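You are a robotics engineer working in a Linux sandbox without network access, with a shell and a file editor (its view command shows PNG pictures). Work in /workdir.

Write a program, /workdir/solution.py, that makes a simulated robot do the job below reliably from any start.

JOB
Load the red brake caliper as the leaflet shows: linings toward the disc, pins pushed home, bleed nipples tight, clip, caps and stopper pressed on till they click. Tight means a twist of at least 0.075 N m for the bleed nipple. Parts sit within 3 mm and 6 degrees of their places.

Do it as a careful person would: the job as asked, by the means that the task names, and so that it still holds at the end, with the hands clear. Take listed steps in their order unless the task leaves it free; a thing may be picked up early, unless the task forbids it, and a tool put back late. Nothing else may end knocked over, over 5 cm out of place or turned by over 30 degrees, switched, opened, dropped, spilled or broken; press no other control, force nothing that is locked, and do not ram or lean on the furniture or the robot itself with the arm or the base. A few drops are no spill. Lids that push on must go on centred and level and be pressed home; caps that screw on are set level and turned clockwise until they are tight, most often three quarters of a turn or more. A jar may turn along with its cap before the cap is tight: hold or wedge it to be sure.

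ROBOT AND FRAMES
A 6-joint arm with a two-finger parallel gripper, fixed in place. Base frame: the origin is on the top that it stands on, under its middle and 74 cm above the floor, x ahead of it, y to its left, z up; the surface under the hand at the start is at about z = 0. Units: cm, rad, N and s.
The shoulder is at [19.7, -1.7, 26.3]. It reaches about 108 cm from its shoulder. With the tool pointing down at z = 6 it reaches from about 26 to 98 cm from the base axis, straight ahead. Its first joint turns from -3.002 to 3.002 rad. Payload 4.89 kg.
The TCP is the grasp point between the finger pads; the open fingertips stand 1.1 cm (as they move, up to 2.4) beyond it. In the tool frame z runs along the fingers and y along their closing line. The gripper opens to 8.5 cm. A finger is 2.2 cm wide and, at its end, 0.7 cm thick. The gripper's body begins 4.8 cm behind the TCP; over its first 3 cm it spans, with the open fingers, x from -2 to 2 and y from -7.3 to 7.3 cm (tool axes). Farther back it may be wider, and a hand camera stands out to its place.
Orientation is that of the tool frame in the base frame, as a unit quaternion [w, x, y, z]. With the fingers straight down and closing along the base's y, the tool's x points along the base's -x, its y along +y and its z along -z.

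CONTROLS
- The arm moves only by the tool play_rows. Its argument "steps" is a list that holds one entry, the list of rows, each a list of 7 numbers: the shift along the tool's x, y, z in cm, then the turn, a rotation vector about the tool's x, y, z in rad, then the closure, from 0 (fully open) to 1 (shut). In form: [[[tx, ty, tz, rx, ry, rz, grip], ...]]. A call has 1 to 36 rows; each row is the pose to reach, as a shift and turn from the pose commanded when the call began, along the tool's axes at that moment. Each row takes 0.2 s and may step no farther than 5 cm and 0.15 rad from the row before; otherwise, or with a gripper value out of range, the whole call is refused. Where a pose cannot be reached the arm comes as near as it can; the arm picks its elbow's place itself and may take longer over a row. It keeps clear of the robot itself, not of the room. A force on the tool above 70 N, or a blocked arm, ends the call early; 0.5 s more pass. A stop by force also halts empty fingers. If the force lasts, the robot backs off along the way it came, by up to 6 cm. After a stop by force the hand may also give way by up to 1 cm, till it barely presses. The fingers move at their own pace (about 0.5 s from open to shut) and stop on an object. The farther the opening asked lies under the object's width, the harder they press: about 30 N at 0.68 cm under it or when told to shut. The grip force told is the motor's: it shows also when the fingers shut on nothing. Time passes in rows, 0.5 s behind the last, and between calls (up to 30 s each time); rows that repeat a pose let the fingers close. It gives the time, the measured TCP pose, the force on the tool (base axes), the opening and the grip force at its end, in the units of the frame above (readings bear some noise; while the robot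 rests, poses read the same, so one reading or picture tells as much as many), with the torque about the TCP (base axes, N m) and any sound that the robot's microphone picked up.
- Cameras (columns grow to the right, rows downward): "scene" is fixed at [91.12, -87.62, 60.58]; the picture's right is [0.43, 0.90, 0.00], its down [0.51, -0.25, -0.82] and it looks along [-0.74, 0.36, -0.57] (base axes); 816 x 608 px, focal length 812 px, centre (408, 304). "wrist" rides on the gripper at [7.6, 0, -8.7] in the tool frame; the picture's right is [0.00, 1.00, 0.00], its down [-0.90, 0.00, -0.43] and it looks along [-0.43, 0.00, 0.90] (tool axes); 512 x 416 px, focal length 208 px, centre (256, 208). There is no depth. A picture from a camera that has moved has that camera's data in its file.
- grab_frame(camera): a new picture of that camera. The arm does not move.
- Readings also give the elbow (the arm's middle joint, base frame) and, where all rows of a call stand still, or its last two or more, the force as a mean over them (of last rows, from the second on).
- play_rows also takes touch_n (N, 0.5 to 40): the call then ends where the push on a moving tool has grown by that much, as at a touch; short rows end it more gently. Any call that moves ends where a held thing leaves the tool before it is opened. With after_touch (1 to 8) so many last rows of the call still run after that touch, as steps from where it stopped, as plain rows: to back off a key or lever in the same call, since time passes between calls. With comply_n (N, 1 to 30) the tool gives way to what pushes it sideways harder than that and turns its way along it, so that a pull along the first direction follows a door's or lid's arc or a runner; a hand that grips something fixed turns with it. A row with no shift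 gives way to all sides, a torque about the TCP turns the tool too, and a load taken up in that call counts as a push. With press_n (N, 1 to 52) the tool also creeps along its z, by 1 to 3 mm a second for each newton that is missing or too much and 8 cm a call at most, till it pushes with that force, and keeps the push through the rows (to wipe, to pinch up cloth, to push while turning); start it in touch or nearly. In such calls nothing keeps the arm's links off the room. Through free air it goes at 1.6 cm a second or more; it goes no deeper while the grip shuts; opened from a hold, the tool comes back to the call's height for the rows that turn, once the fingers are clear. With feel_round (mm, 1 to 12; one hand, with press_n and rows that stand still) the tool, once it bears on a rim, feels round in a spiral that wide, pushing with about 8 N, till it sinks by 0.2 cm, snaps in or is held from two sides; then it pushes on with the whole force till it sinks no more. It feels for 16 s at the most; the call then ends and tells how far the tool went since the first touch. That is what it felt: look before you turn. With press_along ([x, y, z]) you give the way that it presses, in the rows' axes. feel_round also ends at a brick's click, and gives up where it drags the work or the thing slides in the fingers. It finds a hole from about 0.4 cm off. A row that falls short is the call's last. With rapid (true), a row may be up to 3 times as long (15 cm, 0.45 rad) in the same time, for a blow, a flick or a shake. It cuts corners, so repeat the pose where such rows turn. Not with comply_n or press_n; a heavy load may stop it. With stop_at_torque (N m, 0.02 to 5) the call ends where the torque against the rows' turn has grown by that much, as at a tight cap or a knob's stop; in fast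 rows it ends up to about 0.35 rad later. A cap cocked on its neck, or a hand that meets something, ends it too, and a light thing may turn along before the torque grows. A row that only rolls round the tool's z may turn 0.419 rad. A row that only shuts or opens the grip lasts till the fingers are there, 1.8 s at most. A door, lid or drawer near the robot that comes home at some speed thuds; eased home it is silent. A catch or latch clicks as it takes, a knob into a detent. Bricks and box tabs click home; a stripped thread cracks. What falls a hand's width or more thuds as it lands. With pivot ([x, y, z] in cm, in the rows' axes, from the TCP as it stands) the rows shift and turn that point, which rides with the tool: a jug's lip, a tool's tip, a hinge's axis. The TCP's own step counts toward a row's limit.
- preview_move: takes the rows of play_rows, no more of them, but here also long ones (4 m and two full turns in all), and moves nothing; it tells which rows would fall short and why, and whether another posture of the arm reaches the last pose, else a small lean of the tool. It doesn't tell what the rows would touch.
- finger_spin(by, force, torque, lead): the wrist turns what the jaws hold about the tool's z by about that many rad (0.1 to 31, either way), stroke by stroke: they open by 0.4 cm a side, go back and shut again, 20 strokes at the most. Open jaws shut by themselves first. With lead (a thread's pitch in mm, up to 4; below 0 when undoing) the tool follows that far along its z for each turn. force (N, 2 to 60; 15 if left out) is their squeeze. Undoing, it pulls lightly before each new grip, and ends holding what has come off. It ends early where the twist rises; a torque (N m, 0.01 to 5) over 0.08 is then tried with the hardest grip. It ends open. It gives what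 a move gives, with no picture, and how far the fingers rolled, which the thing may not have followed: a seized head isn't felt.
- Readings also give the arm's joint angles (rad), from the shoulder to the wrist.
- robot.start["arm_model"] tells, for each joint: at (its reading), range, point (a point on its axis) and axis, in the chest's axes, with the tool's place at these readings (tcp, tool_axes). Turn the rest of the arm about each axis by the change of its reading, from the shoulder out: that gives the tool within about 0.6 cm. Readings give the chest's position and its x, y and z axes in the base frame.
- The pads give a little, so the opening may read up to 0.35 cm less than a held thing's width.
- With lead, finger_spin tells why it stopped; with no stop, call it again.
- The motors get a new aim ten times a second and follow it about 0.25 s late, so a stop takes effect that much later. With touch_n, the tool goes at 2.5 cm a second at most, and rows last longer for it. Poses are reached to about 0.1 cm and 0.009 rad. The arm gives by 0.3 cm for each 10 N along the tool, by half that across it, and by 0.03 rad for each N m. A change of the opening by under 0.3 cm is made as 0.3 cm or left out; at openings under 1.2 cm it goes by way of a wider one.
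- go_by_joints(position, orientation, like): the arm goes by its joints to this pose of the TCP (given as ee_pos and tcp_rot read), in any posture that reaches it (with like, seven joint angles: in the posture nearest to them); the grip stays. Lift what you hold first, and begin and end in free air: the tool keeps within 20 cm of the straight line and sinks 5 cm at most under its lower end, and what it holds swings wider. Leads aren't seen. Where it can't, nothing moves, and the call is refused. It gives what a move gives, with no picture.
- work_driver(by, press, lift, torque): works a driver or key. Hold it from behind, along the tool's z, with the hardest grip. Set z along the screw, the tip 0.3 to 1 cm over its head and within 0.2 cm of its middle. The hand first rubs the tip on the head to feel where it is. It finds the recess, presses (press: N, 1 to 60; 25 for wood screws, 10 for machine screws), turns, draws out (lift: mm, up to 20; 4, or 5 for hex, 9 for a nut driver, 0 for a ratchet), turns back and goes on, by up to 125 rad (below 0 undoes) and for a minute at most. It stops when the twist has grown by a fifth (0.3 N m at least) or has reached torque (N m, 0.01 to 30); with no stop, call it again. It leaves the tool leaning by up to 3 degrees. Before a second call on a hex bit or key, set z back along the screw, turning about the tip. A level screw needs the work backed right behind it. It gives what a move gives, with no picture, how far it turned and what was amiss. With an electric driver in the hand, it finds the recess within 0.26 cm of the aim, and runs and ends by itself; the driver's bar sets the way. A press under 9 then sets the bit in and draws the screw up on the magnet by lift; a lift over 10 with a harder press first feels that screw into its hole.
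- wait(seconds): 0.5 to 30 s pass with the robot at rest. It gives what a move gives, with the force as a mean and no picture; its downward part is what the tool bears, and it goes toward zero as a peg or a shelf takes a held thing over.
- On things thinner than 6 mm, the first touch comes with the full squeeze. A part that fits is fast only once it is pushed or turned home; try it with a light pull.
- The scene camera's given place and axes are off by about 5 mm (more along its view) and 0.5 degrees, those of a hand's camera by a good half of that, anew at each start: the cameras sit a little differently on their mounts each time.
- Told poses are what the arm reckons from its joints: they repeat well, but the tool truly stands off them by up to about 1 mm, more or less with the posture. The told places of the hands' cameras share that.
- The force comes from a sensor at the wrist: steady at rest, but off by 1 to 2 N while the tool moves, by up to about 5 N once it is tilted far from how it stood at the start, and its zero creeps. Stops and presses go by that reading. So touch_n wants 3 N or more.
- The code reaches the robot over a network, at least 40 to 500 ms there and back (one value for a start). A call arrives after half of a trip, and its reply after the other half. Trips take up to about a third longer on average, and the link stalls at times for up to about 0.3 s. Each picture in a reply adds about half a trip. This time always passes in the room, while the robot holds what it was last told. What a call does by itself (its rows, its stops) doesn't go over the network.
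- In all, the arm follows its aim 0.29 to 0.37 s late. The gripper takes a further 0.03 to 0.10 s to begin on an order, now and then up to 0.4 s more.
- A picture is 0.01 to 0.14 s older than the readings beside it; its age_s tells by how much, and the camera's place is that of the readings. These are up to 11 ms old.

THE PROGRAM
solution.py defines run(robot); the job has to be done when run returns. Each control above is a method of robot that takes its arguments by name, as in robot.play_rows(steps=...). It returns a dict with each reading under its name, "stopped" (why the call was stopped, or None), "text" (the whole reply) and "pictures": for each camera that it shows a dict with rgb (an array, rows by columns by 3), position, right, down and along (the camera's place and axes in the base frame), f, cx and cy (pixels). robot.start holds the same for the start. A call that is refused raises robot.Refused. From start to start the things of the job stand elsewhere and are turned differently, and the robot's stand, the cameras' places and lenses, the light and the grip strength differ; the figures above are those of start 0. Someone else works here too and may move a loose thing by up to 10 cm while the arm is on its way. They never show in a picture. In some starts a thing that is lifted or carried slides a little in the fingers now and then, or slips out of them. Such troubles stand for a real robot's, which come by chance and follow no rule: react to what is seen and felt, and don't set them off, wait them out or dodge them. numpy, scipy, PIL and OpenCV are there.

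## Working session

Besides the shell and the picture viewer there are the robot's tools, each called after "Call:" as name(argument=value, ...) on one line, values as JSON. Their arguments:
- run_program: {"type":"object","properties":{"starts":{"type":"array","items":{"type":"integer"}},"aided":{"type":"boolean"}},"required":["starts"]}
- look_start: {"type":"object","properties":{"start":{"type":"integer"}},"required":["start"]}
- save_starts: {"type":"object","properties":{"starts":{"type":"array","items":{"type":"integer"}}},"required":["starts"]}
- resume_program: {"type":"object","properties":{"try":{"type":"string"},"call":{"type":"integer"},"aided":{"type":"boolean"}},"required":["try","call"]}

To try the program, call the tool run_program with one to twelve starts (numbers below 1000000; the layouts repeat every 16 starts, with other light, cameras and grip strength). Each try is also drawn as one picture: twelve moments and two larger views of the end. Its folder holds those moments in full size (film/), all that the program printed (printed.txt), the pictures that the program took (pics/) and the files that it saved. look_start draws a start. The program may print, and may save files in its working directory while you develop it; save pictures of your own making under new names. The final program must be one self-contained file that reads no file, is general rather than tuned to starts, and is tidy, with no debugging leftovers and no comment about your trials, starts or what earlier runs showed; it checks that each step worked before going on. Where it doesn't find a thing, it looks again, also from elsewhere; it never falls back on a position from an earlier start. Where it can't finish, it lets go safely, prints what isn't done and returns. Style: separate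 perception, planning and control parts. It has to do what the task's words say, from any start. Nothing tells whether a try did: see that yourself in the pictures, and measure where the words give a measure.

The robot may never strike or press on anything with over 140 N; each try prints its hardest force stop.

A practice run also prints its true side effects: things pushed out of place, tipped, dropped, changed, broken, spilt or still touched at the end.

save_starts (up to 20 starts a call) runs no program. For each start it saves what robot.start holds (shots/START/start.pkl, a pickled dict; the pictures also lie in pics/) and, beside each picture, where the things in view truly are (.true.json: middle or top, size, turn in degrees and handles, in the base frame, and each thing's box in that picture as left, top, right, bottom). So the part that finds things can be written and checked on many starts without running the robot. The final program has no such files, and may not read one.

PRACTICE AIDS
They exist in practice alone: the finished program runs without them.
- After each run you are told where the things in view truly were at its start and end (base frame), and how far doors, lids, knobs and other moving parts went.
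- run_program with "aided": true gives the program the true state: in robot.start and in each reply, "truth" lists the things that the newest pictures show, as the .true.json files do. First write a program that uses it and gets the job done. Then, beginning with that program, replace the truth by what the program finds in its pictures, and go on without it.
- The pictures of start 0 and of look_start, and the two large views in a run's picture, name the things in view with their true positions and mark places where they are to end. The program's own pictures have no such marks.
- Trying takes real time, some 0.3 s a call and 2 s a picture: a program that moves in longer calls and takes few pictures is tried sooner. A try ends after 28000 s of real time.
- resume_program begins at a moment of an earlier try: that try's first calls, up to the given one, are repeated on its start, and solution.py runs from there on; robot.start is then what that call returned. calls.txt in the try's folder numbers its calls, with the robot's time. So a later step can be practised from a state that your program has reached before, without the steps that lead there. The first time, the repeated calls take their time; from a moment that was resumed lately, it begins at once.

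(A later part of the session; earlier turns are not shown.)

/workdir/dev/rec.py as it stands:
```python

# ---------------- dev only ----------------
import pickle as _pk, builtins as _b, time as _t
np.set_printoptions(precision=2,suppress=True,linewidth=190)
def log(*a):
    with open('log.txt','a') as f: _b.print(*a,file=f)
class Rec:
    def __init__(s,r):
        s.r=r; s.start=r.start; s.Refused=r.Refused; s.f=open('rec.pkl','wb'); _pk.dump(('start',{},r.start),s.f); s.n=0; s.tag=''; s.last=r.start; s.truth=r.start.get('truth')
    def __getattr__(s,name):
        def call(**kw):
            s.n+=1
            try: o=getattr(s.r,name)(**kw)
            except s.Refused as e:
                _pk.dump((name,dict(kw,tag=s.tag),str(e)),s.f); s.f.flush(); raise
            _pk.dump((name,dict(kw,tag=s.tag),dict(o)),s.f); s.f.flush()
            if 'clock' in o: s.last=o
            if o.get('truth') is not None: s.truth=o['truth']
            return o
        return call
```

```bash
cd /workdir; ls; ls dev; wc -l src/*.py; cat build.sh
```

```text
build.sh
dev
pics
runs
shots
solution.py
src
start0
tmp
_e.py
_t.py
ba.py
calls.py
chaos.py
dv.py
e1.py
e2.py
e3.py
e4.py
e5.py
e6.py
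e7.py
e8.py
e9.py
ed.py
fake.py
lay.py
lg.sh
lib0.py
meas.py
mont.py
rec.py
rect.py
replay.py
resume.py
sm.sh
sm2.py
t1.py
t_big.py
t_cal.py
t_case.py
t_col.py
t_edge.py
t_find.py
t_habit.py
t_hold.py
t_loc.py
t_mod.py
t_none.py
t_plan.py
t_scene.py
t_shim.py
t_slide.py
t_track.py
t_v.py
t_where.py
texts.py
trace.py
vf.py
vh.py
    30 src/00_head.py
    80 src/10_geometry.py
   210 src/20_models.py
   162 src/22_kinds.py
   100 src/30_view.py
   105 src/32_edges.py
   279 src/34_parts.py
    65 src/36_bench.py
   180 src/38_world.py
   289 src/40_plan.py
   202 src/42_grips.py
   128 src/50_hand.py
   168 src/52_scout.py
   250 src/54_job.py
  2248 total
#!/bin/bash
cd /workdir; if [ "$1" = final ]; then cat src/*.py > solution.py; else cat src/*.py dev/rec.py dev/trace.py $1 > solution.py; fi; python3 -m pyflakes solution.py 2>/dev/null; python3 -c "import ast;ast.parse(open('/workdir/solution.py').read())"
```

```bash
cd /workdir; cat src/00_head.py src/10_geometry.py src/20_models.py src/22_kinds.py
```

```text
"""Loads a brake caliper with pads, shims, pins, clip, bleed nipples, caps and stopper.

The file has five parts: geometry, models, perception, planning and control.
Lengths are in cm, angles in rad, and poses are 4 x 4 matrices in the base frame.
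"""
import copy
import itertools
from contextlib import suppress
from dataclasses import dataclass, field, replace
from functools import cached_property, lru_cache

import cv2
import numpy as np
from scipy import ndimage
from scipy.spatial import ConvexHull
from scipy.spatial.transform import Rotation


class Trouble(Exception):
    """A step did not go as planned."""


class Lost(Trouble):
    """A part cannot be found."""


class Slipped(Trouble):
    """The part in hand has left the fingers."""


# ======================================================================================
# Geometry
# ======================================================================================

X, Y, Z = np.eye(3)
DEG = np.pi / 180


def rigid(rotation=np.eye(3), position=(0, 0, 0)):
    """Poses from rotations and positions; leading axes broadcast."""
    rotation, position = np.asarray(rotation, float), np.asarray(position, float)
    pose = np.zeros(np.broadcast_shapes(rotation.shape[:-2], position.shape[:-1]) + (4, 4))
    pose[..., :3, :3], pose[..., :3, 3], pose[..., 3, 3] = rotation, position, 1
    return pose


def shift(*position):
    return rigid(position=position if len(position) == 3 else position[0])


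def twist(vector):
    """Poses from six numbers each: a shift and a rotation vector."""
    vector = np.asarray(vector, float)
    rotation = Rotation.from_rotvec(vector[..., 3:].reshape(-1, 3)).as_matrix()
    return rigid(rotation.reshape(vector.shape[:-1] + (3, 3)), vector[..., :3])


def untwist(pose):
    rotation = Rotation.from_matrix(pose[..., :3, :3].reshape(-1, 3, 3)).as_rotvec()
    return np.concatenate([pose[..., :3, 3], rotation.reshape(pose.shape[:-2] + (3,))], -1)


def turn(axis, angle):
    return twist(np.multiply.outer(angle, np.r_[0, 0, 0, axis]))


def inverse(pose):
    rotation = np.swapaxes(pose[..., :3, :3], -1, -2)
    return rigid(rotation, -(rotation @ pose[..., :3, 3:])[..., 0])


def rotate(pose, vectors):
    return vectors @ np.swapaxes(pose[..., :3, :3], -1, -2)


def transform(pose, points):
    return rotate(pose, points) + pose[..., None, :3, 3]


def nudge(pose, vector):
    """The pose shifted and turned about its own origin, along the base axes."""
    step = twist(vector)
    return rigid(step[..., :3, :3] @ pose[..., :3, :3], step[..., :3, 3] + pose[..., :3, 3])


def origin(pose):
    return pose[..., :3, 3]


def length(vectors):
    return np.linalg.norm(vectors, axis=-1)


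def unit(vectors):
    return vectors / np.maximum(length(vectors), 1e-9)[..., None]


def dot(a, b):
    return (a * b).sum(-1)


def circle(count):
    return np.arange(count) * 2 * np.pi / count


def in_batches(function, items, size=200):
    """Applies a function to a long array piece by piece, which takes less memory."""
    return np.concatenate([function(items[k:k + size]) for k in range(0, max(len(items), 1), size)])


# ======================================================================================
# Models: every thing is a set of convex solids
# ======================================================================================

(TABLE, RED, PLATE, WOOD, PAPER, BLUE, LINING, STEEL, MIRROR, SPRING, BRASS, RUBBER, YELLOW,
 HAND) = range(14)


class Solid:
    """A convex piece of one material. The edges of a sharp one can be traced in pictures."""

    def __init__(self, corners, material, sharp=True):
        self.corners, self.material, self.sharp = np.array(corners, float), material, sharp
        self.hull = ConvexHull(self.corners)
        self.planes = np.unique(self.hull.equations.round(6) + 0.0, axis=0)

    def holds(self, points, margin):
        return (points @ self.planes[:, :3].T + self.planes[:, 3]).max(-1) < margin

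    def edge_samples(self, spacing):
        """Rows of point, tangent, the normals of the two faces, and length."""
        hull, rows = self.hull, []
        for face, others in enumerate(hull.neighbors):
            for corner, other in enumerate(others):
                normals = hull.equations[[face, other], :3]
                if face < other and normals[0] @ normals[1] < 0.9999:
                    a, b = self.corners[np.delete(hull.simplices[face], corner)]
                    count = int(np.ceil(length(b - a) / spacing))
                    rows += [np.r_[a + (b - a) * t, unit(b - a), *normals, length(b - a) / count]
                             for t in (np.arange(count) + 0.5) / count]
        return np.array(rows)

    def skin_samples(self, spacing):
        """Rows of point, normal and material, spread evenly over the faces."""
        a, b, c = np.moveaxis(self.corners[self.hull.simplices], 1, 0)
        areas = np.cumsum(length(np.cross(b - a, c - a)) / 2)
        steps = np.arange(0.5, areas[-1] / spacing ** 2)
        face = np.searchsorted(areas, steps * spacing ** 2)
        s, t = np.sqrt(steps * 0.754878 % 1)[:, None], (steps * 0.569840 % 1)[:, None]
        points = (1 - s) * a[face] + s * (1 - t) * b[face] + s * t * c[face]
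        return np.c_[points, self.hull.equations[face, :3], np.full(len(face), self.material)]


def box(xs, ys, zs, material, sharp=True):
    return Solid(list(itertools.product(xs, ys, zs)), material, sharp)


def ring(centre, axis, radius, sides=20):
    first = X if axis[0] == 0 else Y
    return np.add(centre, radius * rotate(turn(axis, circle(sides)), first))


def rod(start, axis, size, radius, material, sides=20, end_radius=None, sharp=True):
    end = ring(np.add(start, size * axis), axis, end_radius or radius, sides)
    return Solid(np.r_[ring(start, axis, radius, sides), end], material, sharp)


def hole(centre, axis, radius, sides=20):
    """Edge samples for the rim of a hole in a face whose normal is the axis."""
    points = ring(centre, axis, radius, sides)
    return np.c_[points, unit(np.cross(axis, points - centre)), np.tile(axis, (sides, 2)),
                 np.full(sides, 2 * np.pi * radius / sides), np.ones(sides)]


class Shape:
    """The solids of one rigid thing, with samples of its edges and of its skin."""

    def __init__(self, solids, holes=(), spacing=0.2, creases=True):
        self.solids, self.holes, self.spacing, self.creases = solids, holes, spacing, creases
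        self.corners = np.concatenate([solid.corners for solid in solids])
        self.radius = length(self.corners).max()
        self.round = max(np.ptp(self.corners[:, :2], axis=0)) < 2

    def _exposed(self, solid, rows):
        buried = [other.holds(rows[:, :3], 0.01) for other in self.solids if other is not solid]
        return rows[~np.any(buried, axis=0)] if buried else rows

    @cached_property
    def edges(self):
        """Edge samples; the last column tells whether an edge shows off the outline, too."""
        rows = np.concatenate([self._exposed(solid, solid.edge_samples(self.spacing))
                               for solid in self.solids if solid.sharp])
        crease = self.creases & (dot(rows[:, 6:9], rows[:, 9:12]) < 0.7)
        if not self.creases:
            rows, crease = rows[rows[:, 2] > 0.05], crease[rows[:, 2] > 0.05]
        return np.concatenate([np.c_[rows, crease], *self.holes])

    @cached_property
    def feet(self):
        """Points on which the thing may rest."""
        outer = self.corners[ConvexHull(self.corners).vertices]
        return np.r_[outer[::len(outer) // 40 + 1], self.skin[::len(self.skin) // 30, :3]]

    @cached_property
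    def skin(self):
        return np.concatenate([self._exposed(solid, solid.skin_samples(self.spacing))
                               for solid in self.solids])


# The bench frame lies under the caliper's middle: x toward the pin board, y toward the leaflet.
NIPPLE_PORTS, STOPPER_PORT, PORT_TOP = [(5.5, 3.7), (5.5, -3.7)], (-5.5, -3.7), 7.22
RACK_X, PAD_SLOTS, SHIM_SLOTS = -18.5, (-4.1, 0.7), (5.7, 9.9)
PIN_RESTS, HOLDER_HOLES = (15, 18.6), [(x, -4.8, 2.1) for x in (15, 18.5, 22)]


def _caliper():
    solids = [box((-9, 9), (-7.8, 7.8), (0, 0.6), PLATE),
              box((4.2, 7.8), (-7.5, -5.3), (0.6, 0.62), PAPER, False),
              box((-3.9, 3.9), (-0.58, 0.58), (0.6, 5.4), STEEL)]
    for s in (-1, 1):
        solids += [box((-6.5, 6.5), (2.4 * s, 5.1 * s), (0.6, 6.2), RED, False),
                   box((4 * s, 6.5 * s), (-2.4, 2.4), (0.6, 6.2), RED, False)]
        for x in (-2.4, 2.4):
            solids += [rod((x * 0.85, 5.1 * s, 3.6), s * Y, 0.55, 1.9, RED, 12, sharp=False),
                       rod((x, 2.65 * s, 7.7), s * Y, 0.92, 0.8, RED, 12, sharp=False),
                       box((x - 0.8, x + 0.8), (2.65 * s, 3.57 * s), (6.2, 7.7), RED, False)]
    return solids + [rod((*port, 5), Z, PORT_TOP - 5, 0.95, RED, sharp=False)
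                     for port in (*NIPPLE_PORTS, STOPPER_PORT)]


def _rack():
    walls = [(y + s * half, y + s * (half + 0.6)) for s in (-1, 1)
             for slots, half in ((PAD_SLOTS, 0.83), (SHIM_SLOTS, 0.18)) for y in slots]
    return ([box((RACK_X - 5.2, RACK_X + 5.2), (-6.8, 12.8), (0, 0.8), WOOD)]
            + [box((RACK_X - 3.1, RACK_X + 3.1), ys, (0.8, 2.5), WOOD, False) for ys in walls])


def _pin_board():
    solids = [box((12.7, 24.3), (-7.2, 11.2), (0, 0.8), WOOD),
              box((13.7, 23.3), (-5.8, -3.8), (0.8, 2.1), WOOD, False)]
    for ys in ((4.1, 4.7), (7.9, 8.5)):
        solids += [box((21.1, 23.1), ys, (0.8, 2.2), WOOD, False)]
        for x in PIN_RESTS:
            solids += [box((x - 0.9, x + 0.9), ys, (0.8, 2), WOOD, False)]
            solids += [box((x + 0.35 * s, x + 0.9 * s), ys, (2, 2.5), WOOD, False) for s in (-1, 1)]
    return solids


def _eared_plate(front, back, bottom, material, *extras):
    """What pads and shims share: a plate with two pierced ears."""
    def slab(outline):
        return Solid([(x, y, bottom + z) for x, _, z in outline for y in (front, back)], material)

    solids = [slab([(s * x, 0, z) for s in (-1, 1)
                    for x, z in ((3.65, 0), (3.9, 0.25), (3.9, 4.95), (3.65, 5.2))])]
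    solids += [slab([*ring((x, 0, 5.7), Y, 0.8), (x - 0.8, 0, 5.1), (x + 0.8, 0, 5.1)])
               for x in (-2.4, 2.4)]
    holes = [hole((x, y, bottom + 5.7), side * Y, 0.5, 12)
             for x in (-2.4, 2.4) for y, side in ((front, -1), (back, 1))]
    return Shape(solids + list(extras), holes, 0.4)


BENCH = Shape(_caliper() + _rack() + _pin_board(),
              [hole((*port, PORT_TOP), Z, 0.57) for port in (*NIPPLE_PORTS, STOPPER_PORT)]
              + [hole(centre, Z, 0.515) for centre in HOLDER_HOLES], 0.6, creases=False)
LEAFLET = Shape([Solid([(x, y, z) for x in (-21, 21) for y, z in ((0, 0), (14, 26.5), (19.3, 0))],
                       PAPER)], spacing=2)
LEAFLET_ZONE = Shape([Solid([(x, y, z) for x in (-35, 35)
                             for y, z in ((14, 0), (28, 26.5), (40, 0))], PAPER)])
# What stands beside the bench and is to be left alone: a board, its leaflet, and another table.
NEIGHBOURS = Shape([box((38.3, 70), (-7.7, 15.7), (0, 3), WOOD),
                    Solid([(x, y, z) for x in (43, 70) for y, z in ((17, 0), (30, 27), (50, 0))], PAPER),
                    Solid([(x, y, z) for x, z in ((-43, 0), (-70, 0), (-70, 27)) for y in (-50, 50)],
                          WOOD)])
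STAND = Shape([box((-16, 19), (-24, 17), (0, 11), HAND)])       # the robot's, in the base frame
PAGE = unit(np.array([0, 14, 26.5]))
PAD = _eared_plate(0.25, 0.75, -3.25, BLUE, *[
    box((0.1 * s, 3.62 * s), (-0.75, 0.25), (-3.05, 1.75), LINING) for s in (-1, 1)])
SHIM = _eared_plate(-0.1, 0.1, -3.8, MIRROR, box((-1.1, 1.1), (-0.1, 0.1), (1.3, 3.8), MIRROR))
PIN = Shape([rod((0, 0, 3.2), Z, 1.4, 0.6, STEEL), rod((0, 0, -4), Z, 7.2, 0.3, STEEL),
             rod((0, 0, -4), -Z, 0.6, 0.3, STEEL, end_radius=0.1)], spacing=0.25)
CLIP = Shape([box((-3.1, 3.1), (-0.9, 0.9), (-0.22, -0.1), SPRING),
              box((-0.9, 0.9), (-0.9, 0.9), (-0.1, 0.9), SPRING)]
             + [box((2.85 * s, 3.1 * s), (-0.9, 0.9), (-0.9, -0.22), SPRING) for s in (-1, 1)],
             spacing=0.28)
NIPPLE = Shape([rod((0, 0, -1.5), Z, 1, 0.475, BRASS), rod((0, 0, -0.5), Z, 1, 0.808, BRASS, 6),
                rod((0, 0, 0.5), Z, 0.95, 0.33, BRASS)])
CAP = Shape([rod((0, 0, -0.72), Z, 1.44, 0.7, RUBBER)])
STOPPER = Shape([rod((0, 0, -1.15), Z, 0.85, 0.48, YELLOW), rod((0, 0, -0.3), Z, 1.45, 0.85, YELLOW)])


def fingertip(opening):
    """How far the fingertips stand beyond the TCP."""
    return np.sqrt(5.75 ** 2 - (opening / 2 - 0.57) ** 2) - 3.3


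@lru_cache(maxsize=None)
def gripper(opening):
    """The hand at an opening, in the tool frame."""
    def link(half_width, radius, *joints):
        return Solid(np.concatenate([ring((x, side * y, z), X, radius, 8) for y, z in joints
                                     for x in (-half_width, half_width)]), HAND)

    y, z, share = opening / 2, fingertip(opening), opening / 8.5
    solids = []
    for side in (-1, 1):
        elbow = (5.5 + 0.9 * share, -7 - 1.9 * share)
        solids += [box((-1.1, 1.1), (side * y, side * (y + 0.7)), (z - 3.75, z), HAND),
                   link(0.8, 0.5, (y + 0.7, z - 1.7), (y + 0.95, z - 2.8), (y + 0.9, z - 4.4)),
                   link(1.95, 0.62, (y + 0.75, z - 4.45), (1.32, -7.75)),
                   link(1.35, 0.6, (y + 0.9, z - 4.45), (y + 2.55, z - 5.1)),
                   link(1.35, 0.65, (y + 2.55, z - 5.1), elbow),
                   link(1.35, 0.65, elbow, (3, -8.3))]
    return Shape(solids + [box((-1.7, 1.7), (-2.6, 2.6), (-9, -5), HAND),
                           rod((0, 0, -6.6), -Z, 2.2, 2.6, HAND, 12, end_radius=3.9),
                           rod((0, 0, -8.8), -Z, 15, 3.9, HAND, 12),
                           box((-5.7, -3), (-1.5, 1.5), (-12, -6), HAND),
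                           box((6.3, 9.9), (-1.3, 1.3), (-10.8, -7.2), HAND, False)], spacing=0.5)


@dataclass(frozen=True)
class Faces:
    """Two opposite faces by which a part can be taken.

    They lie in a frame whose y is the closing line; `bearing` holds their extent along its x
    and z, and the fingers are aimed at the anchors.
    """
    frame: np.ndarray
    width: float
    bearing: tuple
    anchors: tuple = ((0, 0),)
    angles: int = 24
    flaw: float = 0
    bite: float = 0.35          # how far inside a finger's outline a touch holds fully

    def grips(self, shape):
        """Tool poses in the part's frame that hold well and leave it room, and their flaws."""
        (x0, x1), (z0, z1) = self.bearing
        size, tip = np.hypot(x1 - x0, z1 - z0), fingertip(self.width)
        cell, sides = (0.2, 3) if min(x1 - x0, z1 - z0) > 3 else (0.1, 7)
        face = np.mgrid[x0:x1 + 0.01:cell, :1, z0:z1 + 0.01:cell].reshape(3, -1).T
        aims = [shift(x, 0, z) for x, z in self.anchors]
        offsets = [shift(side, 0, depth - tip) for side in np.linspace(-0.75, 0.75, sides)
                   for depth in (0.02, 0.25, 0.42, 0.58, 0.8, 1.1, 1.6)]
        tools = (np.array(aims)[:, None, None] @ turn(Y, circle(self.angles))[:, None]
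                 @ np.array(offsets)).reshape(-1, 4, 4)

        def touch(tools):
            """How much of the face is covered, how well, how far apart, and how far off centre."""
            x, _, z = np.moveaxis(transform(inverse(tools), face), -1, 0)
            inset = np.minimum(1.1 - np.abs(x), np.minimum(tip - z, 3.5 - tip + z))
            covered = np.clip(1.4 * inset / self.bite - 0.4, 0, 1)
            count = covered.sum(1) + 1e-6
            middle = covered @ face / count[:, None]
            spread = (covered @ dot(face, face) / count - dot(middle, middle)).clip(0)
            return np.c_[count, covered.max(1), np.sqrt(12 * spread), np.abs(dot(covered, x) / count)]

        def leaves_room(tools):
            skin = transform(inverse(tools), shape.skin[::len(shape.skin) // 250 + 1, :3])
            return ~np.any([solid.holds(skin, 0.1).any(1)
                            for solid in gripper(self.width + 0.3).solids], 0)

        count, hold, span, aside = in_batches(touch, tools).T
        flaws = (self.flaw + 4 * (1 - np.minimum(span / min(1.5, size), 1)) + 4 * (1 - hold)
                 + 0.5 * (1 - count / count.max()) + 0.3 * aside)
        good = (span > 0.45) & (hold > 0.6)
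        good[good] = in_batches(leaves_room, self.frame @ tools[good])
        return self.frame @ tools[good], flaws[good]


@dataclass(eq=False)
class Kind:
    """A kind of part: how it can be held and laid down, and how it goes into the caliper.

    A gap is a distance before the seat, along the way in.
    """
    name: str
    shape: Shape
    faces: list
    turns: int                  # how many turns about its z leave it the same
    rests: list                 # the poses in which it lies still on a level top
    seats: list                 # its places in the bench frame
    entry: float                # the gap at which it first meets the caliper
    releases: tuple             # the gaps at which the fingers may let go
    crown: float                # where on its z it can be pushed home
    push: float                 # the force that it may need for that
    caught: float = 0.35        # the gap under which it is past any rim
    nudge: float = 4            # the force that it may need till then
    clicks: bool = False
    captive: bool = False       # whether it cannot fall out again once it is caught
    clarity: float = 1          # how well it shows in pictures
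    stores: tuple = ()          # where the bench has racks for it
    perches: tuple = ()         # where it can lie on a rack with its edges standing out
    lead_in: tuple = (0, 0)     # till which gap it keeps how much farther from the disc
    way: np.ndarray = field(default_factory=lambda: -Z)

    @cached_property
    def grips(self):
        """Tool poses in the part's frame, the widths that they hold, and their flaws."""
        sets = [(*faces.grips(self.shape), faces.width) for faces in self.faces]
        tools = np.concatenate([tools for tools, _, _ in sets])
        tip_foreshortened = (self.shape is PIN) & (tools[:, 2, 0] < 0)
        return (tools, np.concatenate([np.full(len(tools), width) for tools, _, width in sets]),
                np.concatenate([flaws for _, flaws, _ in sets]) + 2 * tip_foreshortened)

    @cached_property
    def symmetries(self):
        return turn(Z, circle(self.turns))


def _kinds():
    same, about, sideways = np.eye(4), turn(Z, np.pi), turn(Z, np.pi / 2)
    face_up, face_down, lying = turn(X, np.pi / 2), turn(X, -np.pi / 2), turn(Y, np.pi / 2)

    def rests(height, *ways):
        return [shift(0, 0, height) @ way for way in ways]

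    def waist(width, low, high, aim=0, flaw=0):
        return Faces(shift(0, 0, (low + high) / 2), width,
                     ((0, 0), ((low - high) / 2, (high - low) / 2)), ((0, aim),), flaw=flaw)

    def ends(width, radius):
        return [Faces(frame, width, ((-radius, radius),) * 2, angles=1, flaw=2, bite=0.5)
                for frame in (face_up, face_down)]

    plate = ((0, 1), (0, -2.6), (-3, -0.7), (3, -0.7))
    pad = Kind(
        "pad", PAD,
        [Faces(frame, 1.5, ((-3.5, 3.5), (-3, 1.7)), plate) for frame in (same, about)]
        + [Faces(shift(0, 0.5, 0) @ frame, 7.8, ((-0.2, 0.2), (-3.2, 1.7)), ((0, 0.9), (0, -0.7)),
                 flaw=2) for frame in (sideways, sideways @ about)],
        turns=1, rests=rests(0.75, face_up, face_down) + rests(3.25, same),
        seats=[shift(0, -1.38, 5.25) @ about, shift(0, 1.38, 5.25)], entry=4.2,
        releases=(0.4, 0.7, 1.1, 1.6, 2.2), crown=1.95, push=8, caught=2.3, lead_in=(2.6, 0.1),
        captive=True, stores=[shift(RACK_X, y, 4.05) for y in PAD_SLOTS])
    shim = Kind(
        "shim", SHIM,
        [Faces(same, 0.2, ((-1.1, 1.1), (1.4, 3.8)), ((0, 3),)),
         Faces(same, 0.2, ((-3.9, 3.9), (-3.8, 1.4)), plate[1:], flaw=1),
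         Faces(sideways, 7.8, ((-0.1, 0.1), (-3.5, 1.1)), ((0, -0.6), (0, -2)), flaw=3, bite=0.15),
         Faces(face_up, 7.6, ((-1, 1), (-0.1, 0.1)), flaw=4, bite=0.15)],
        turns=2, rests=rests(0.1, face_up),
        seats=[shift(0, y, 5.8) for y in (-2.27, 2.27)], entry=6.5,
        releases=(0.1, 0.5, 1, 1.6, 2.2), crown=3.8, push=8, caught=2.3, lead_in=(4.5, 0.14),
        captive=True, clarity=0.4, stores=[shift(RACK_X, y, 4.6) for y in SHIM_SLOTS],
        perches=[shift(RACK_X, -1.7, 2.6) @ turn(Z, heading) @ face_up for heading in circle(4)])
    pin = Kind(
        "pin", PIN, [waist(1.2, 3.2, 4.6), waist(0.6, -1, 2.5, flaw=3)], turns=24,
        rests=rests(0.46, turn(Y, 87.7 * DEG)),
        seats=[shift(x, -0.4, 7.7) @ face_up for x in (-2.4, 2.4)], entry=7.8,
        releases=(0.4, 1), crown=4.6, push=14, caught=1.1, nudge=8, way=Y,
        captive=True, clarity=0.7, stores=[shift(x, 6.4, 2.3) @ face_up for x in PIN_RESTS])
    clip = Kind(
        "clip", CLIP,
        [Faces(shift(0, 0, 0.4) @ sideways, 1.8, ((-0.8, 0.8), (-0.5, 0.5))),
         Faces(shift(0, 0, 0.3), 1.8, ((-0.8, 0.8), (-0.5, 0.6)), flaw=1),
         Faces(shift(0, 0, -0.5) @ sideways, 6.2, ((-0.9, 0.9), (-0.4, 0.4)), flaw=3)],
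        turns=2, rests=rests(0.9, same, face_up), seats=[shift(0, 0, 8.3)], entry=0.7,
        releases=(0, 0.3), crown=0.9, push=36, clicks=True)
    nipple = Kind(
        "bleed nipple", NIPPLE,
        [waist(1.6, -0.5, 0.5), waist(0.66, 0.5, 1.4, 0.45, 3), waist(0.95, -1.5, -0.5, -0.45, 3),
         *ends(2.95, 0.3)],
        turns=24, rests=rests(0.7, lying),
        seats=[shift(*port, 7.8) for port in NIPPLE_PORTS], entry=0.92,
        releases=(0.35, 0.5, 0.62), crown=1.45, push=0, caught=0.65)
    cap = Kind(
        "cap", CAP, [waist(1.4, -0.7, 0.7), *ends(1.45, 0.5)], turns=24,
        rests=rests(0.8, same) + rests(0.7, lying),
        seats=[shift(*port, 9.1) for port in NIPPLE_PORTS], entry=0.9, releases=(0, 0.3),
        crown=0.72, push=24, clicks=True)
    stopper = Kind(
        "stopper", STOPPER,
        [waist(1.7, -0.3, 1.1), waist(0.96, -1.1, -0.3, -0.55, 3), *ends(2.3, 0.4)], turns=24,
        rests=rests(0.87, lying), seats=[shift(*STOPPER_PORT, 7.5)], entry=0.87,
        releases=(0.15, 0.3, 0.5), crown=1.15, push=36, caught=0.55, clicks=True)
    return pad, shim, pin, clip, nipple, cap, stopper


KINDS = _kinds()
```

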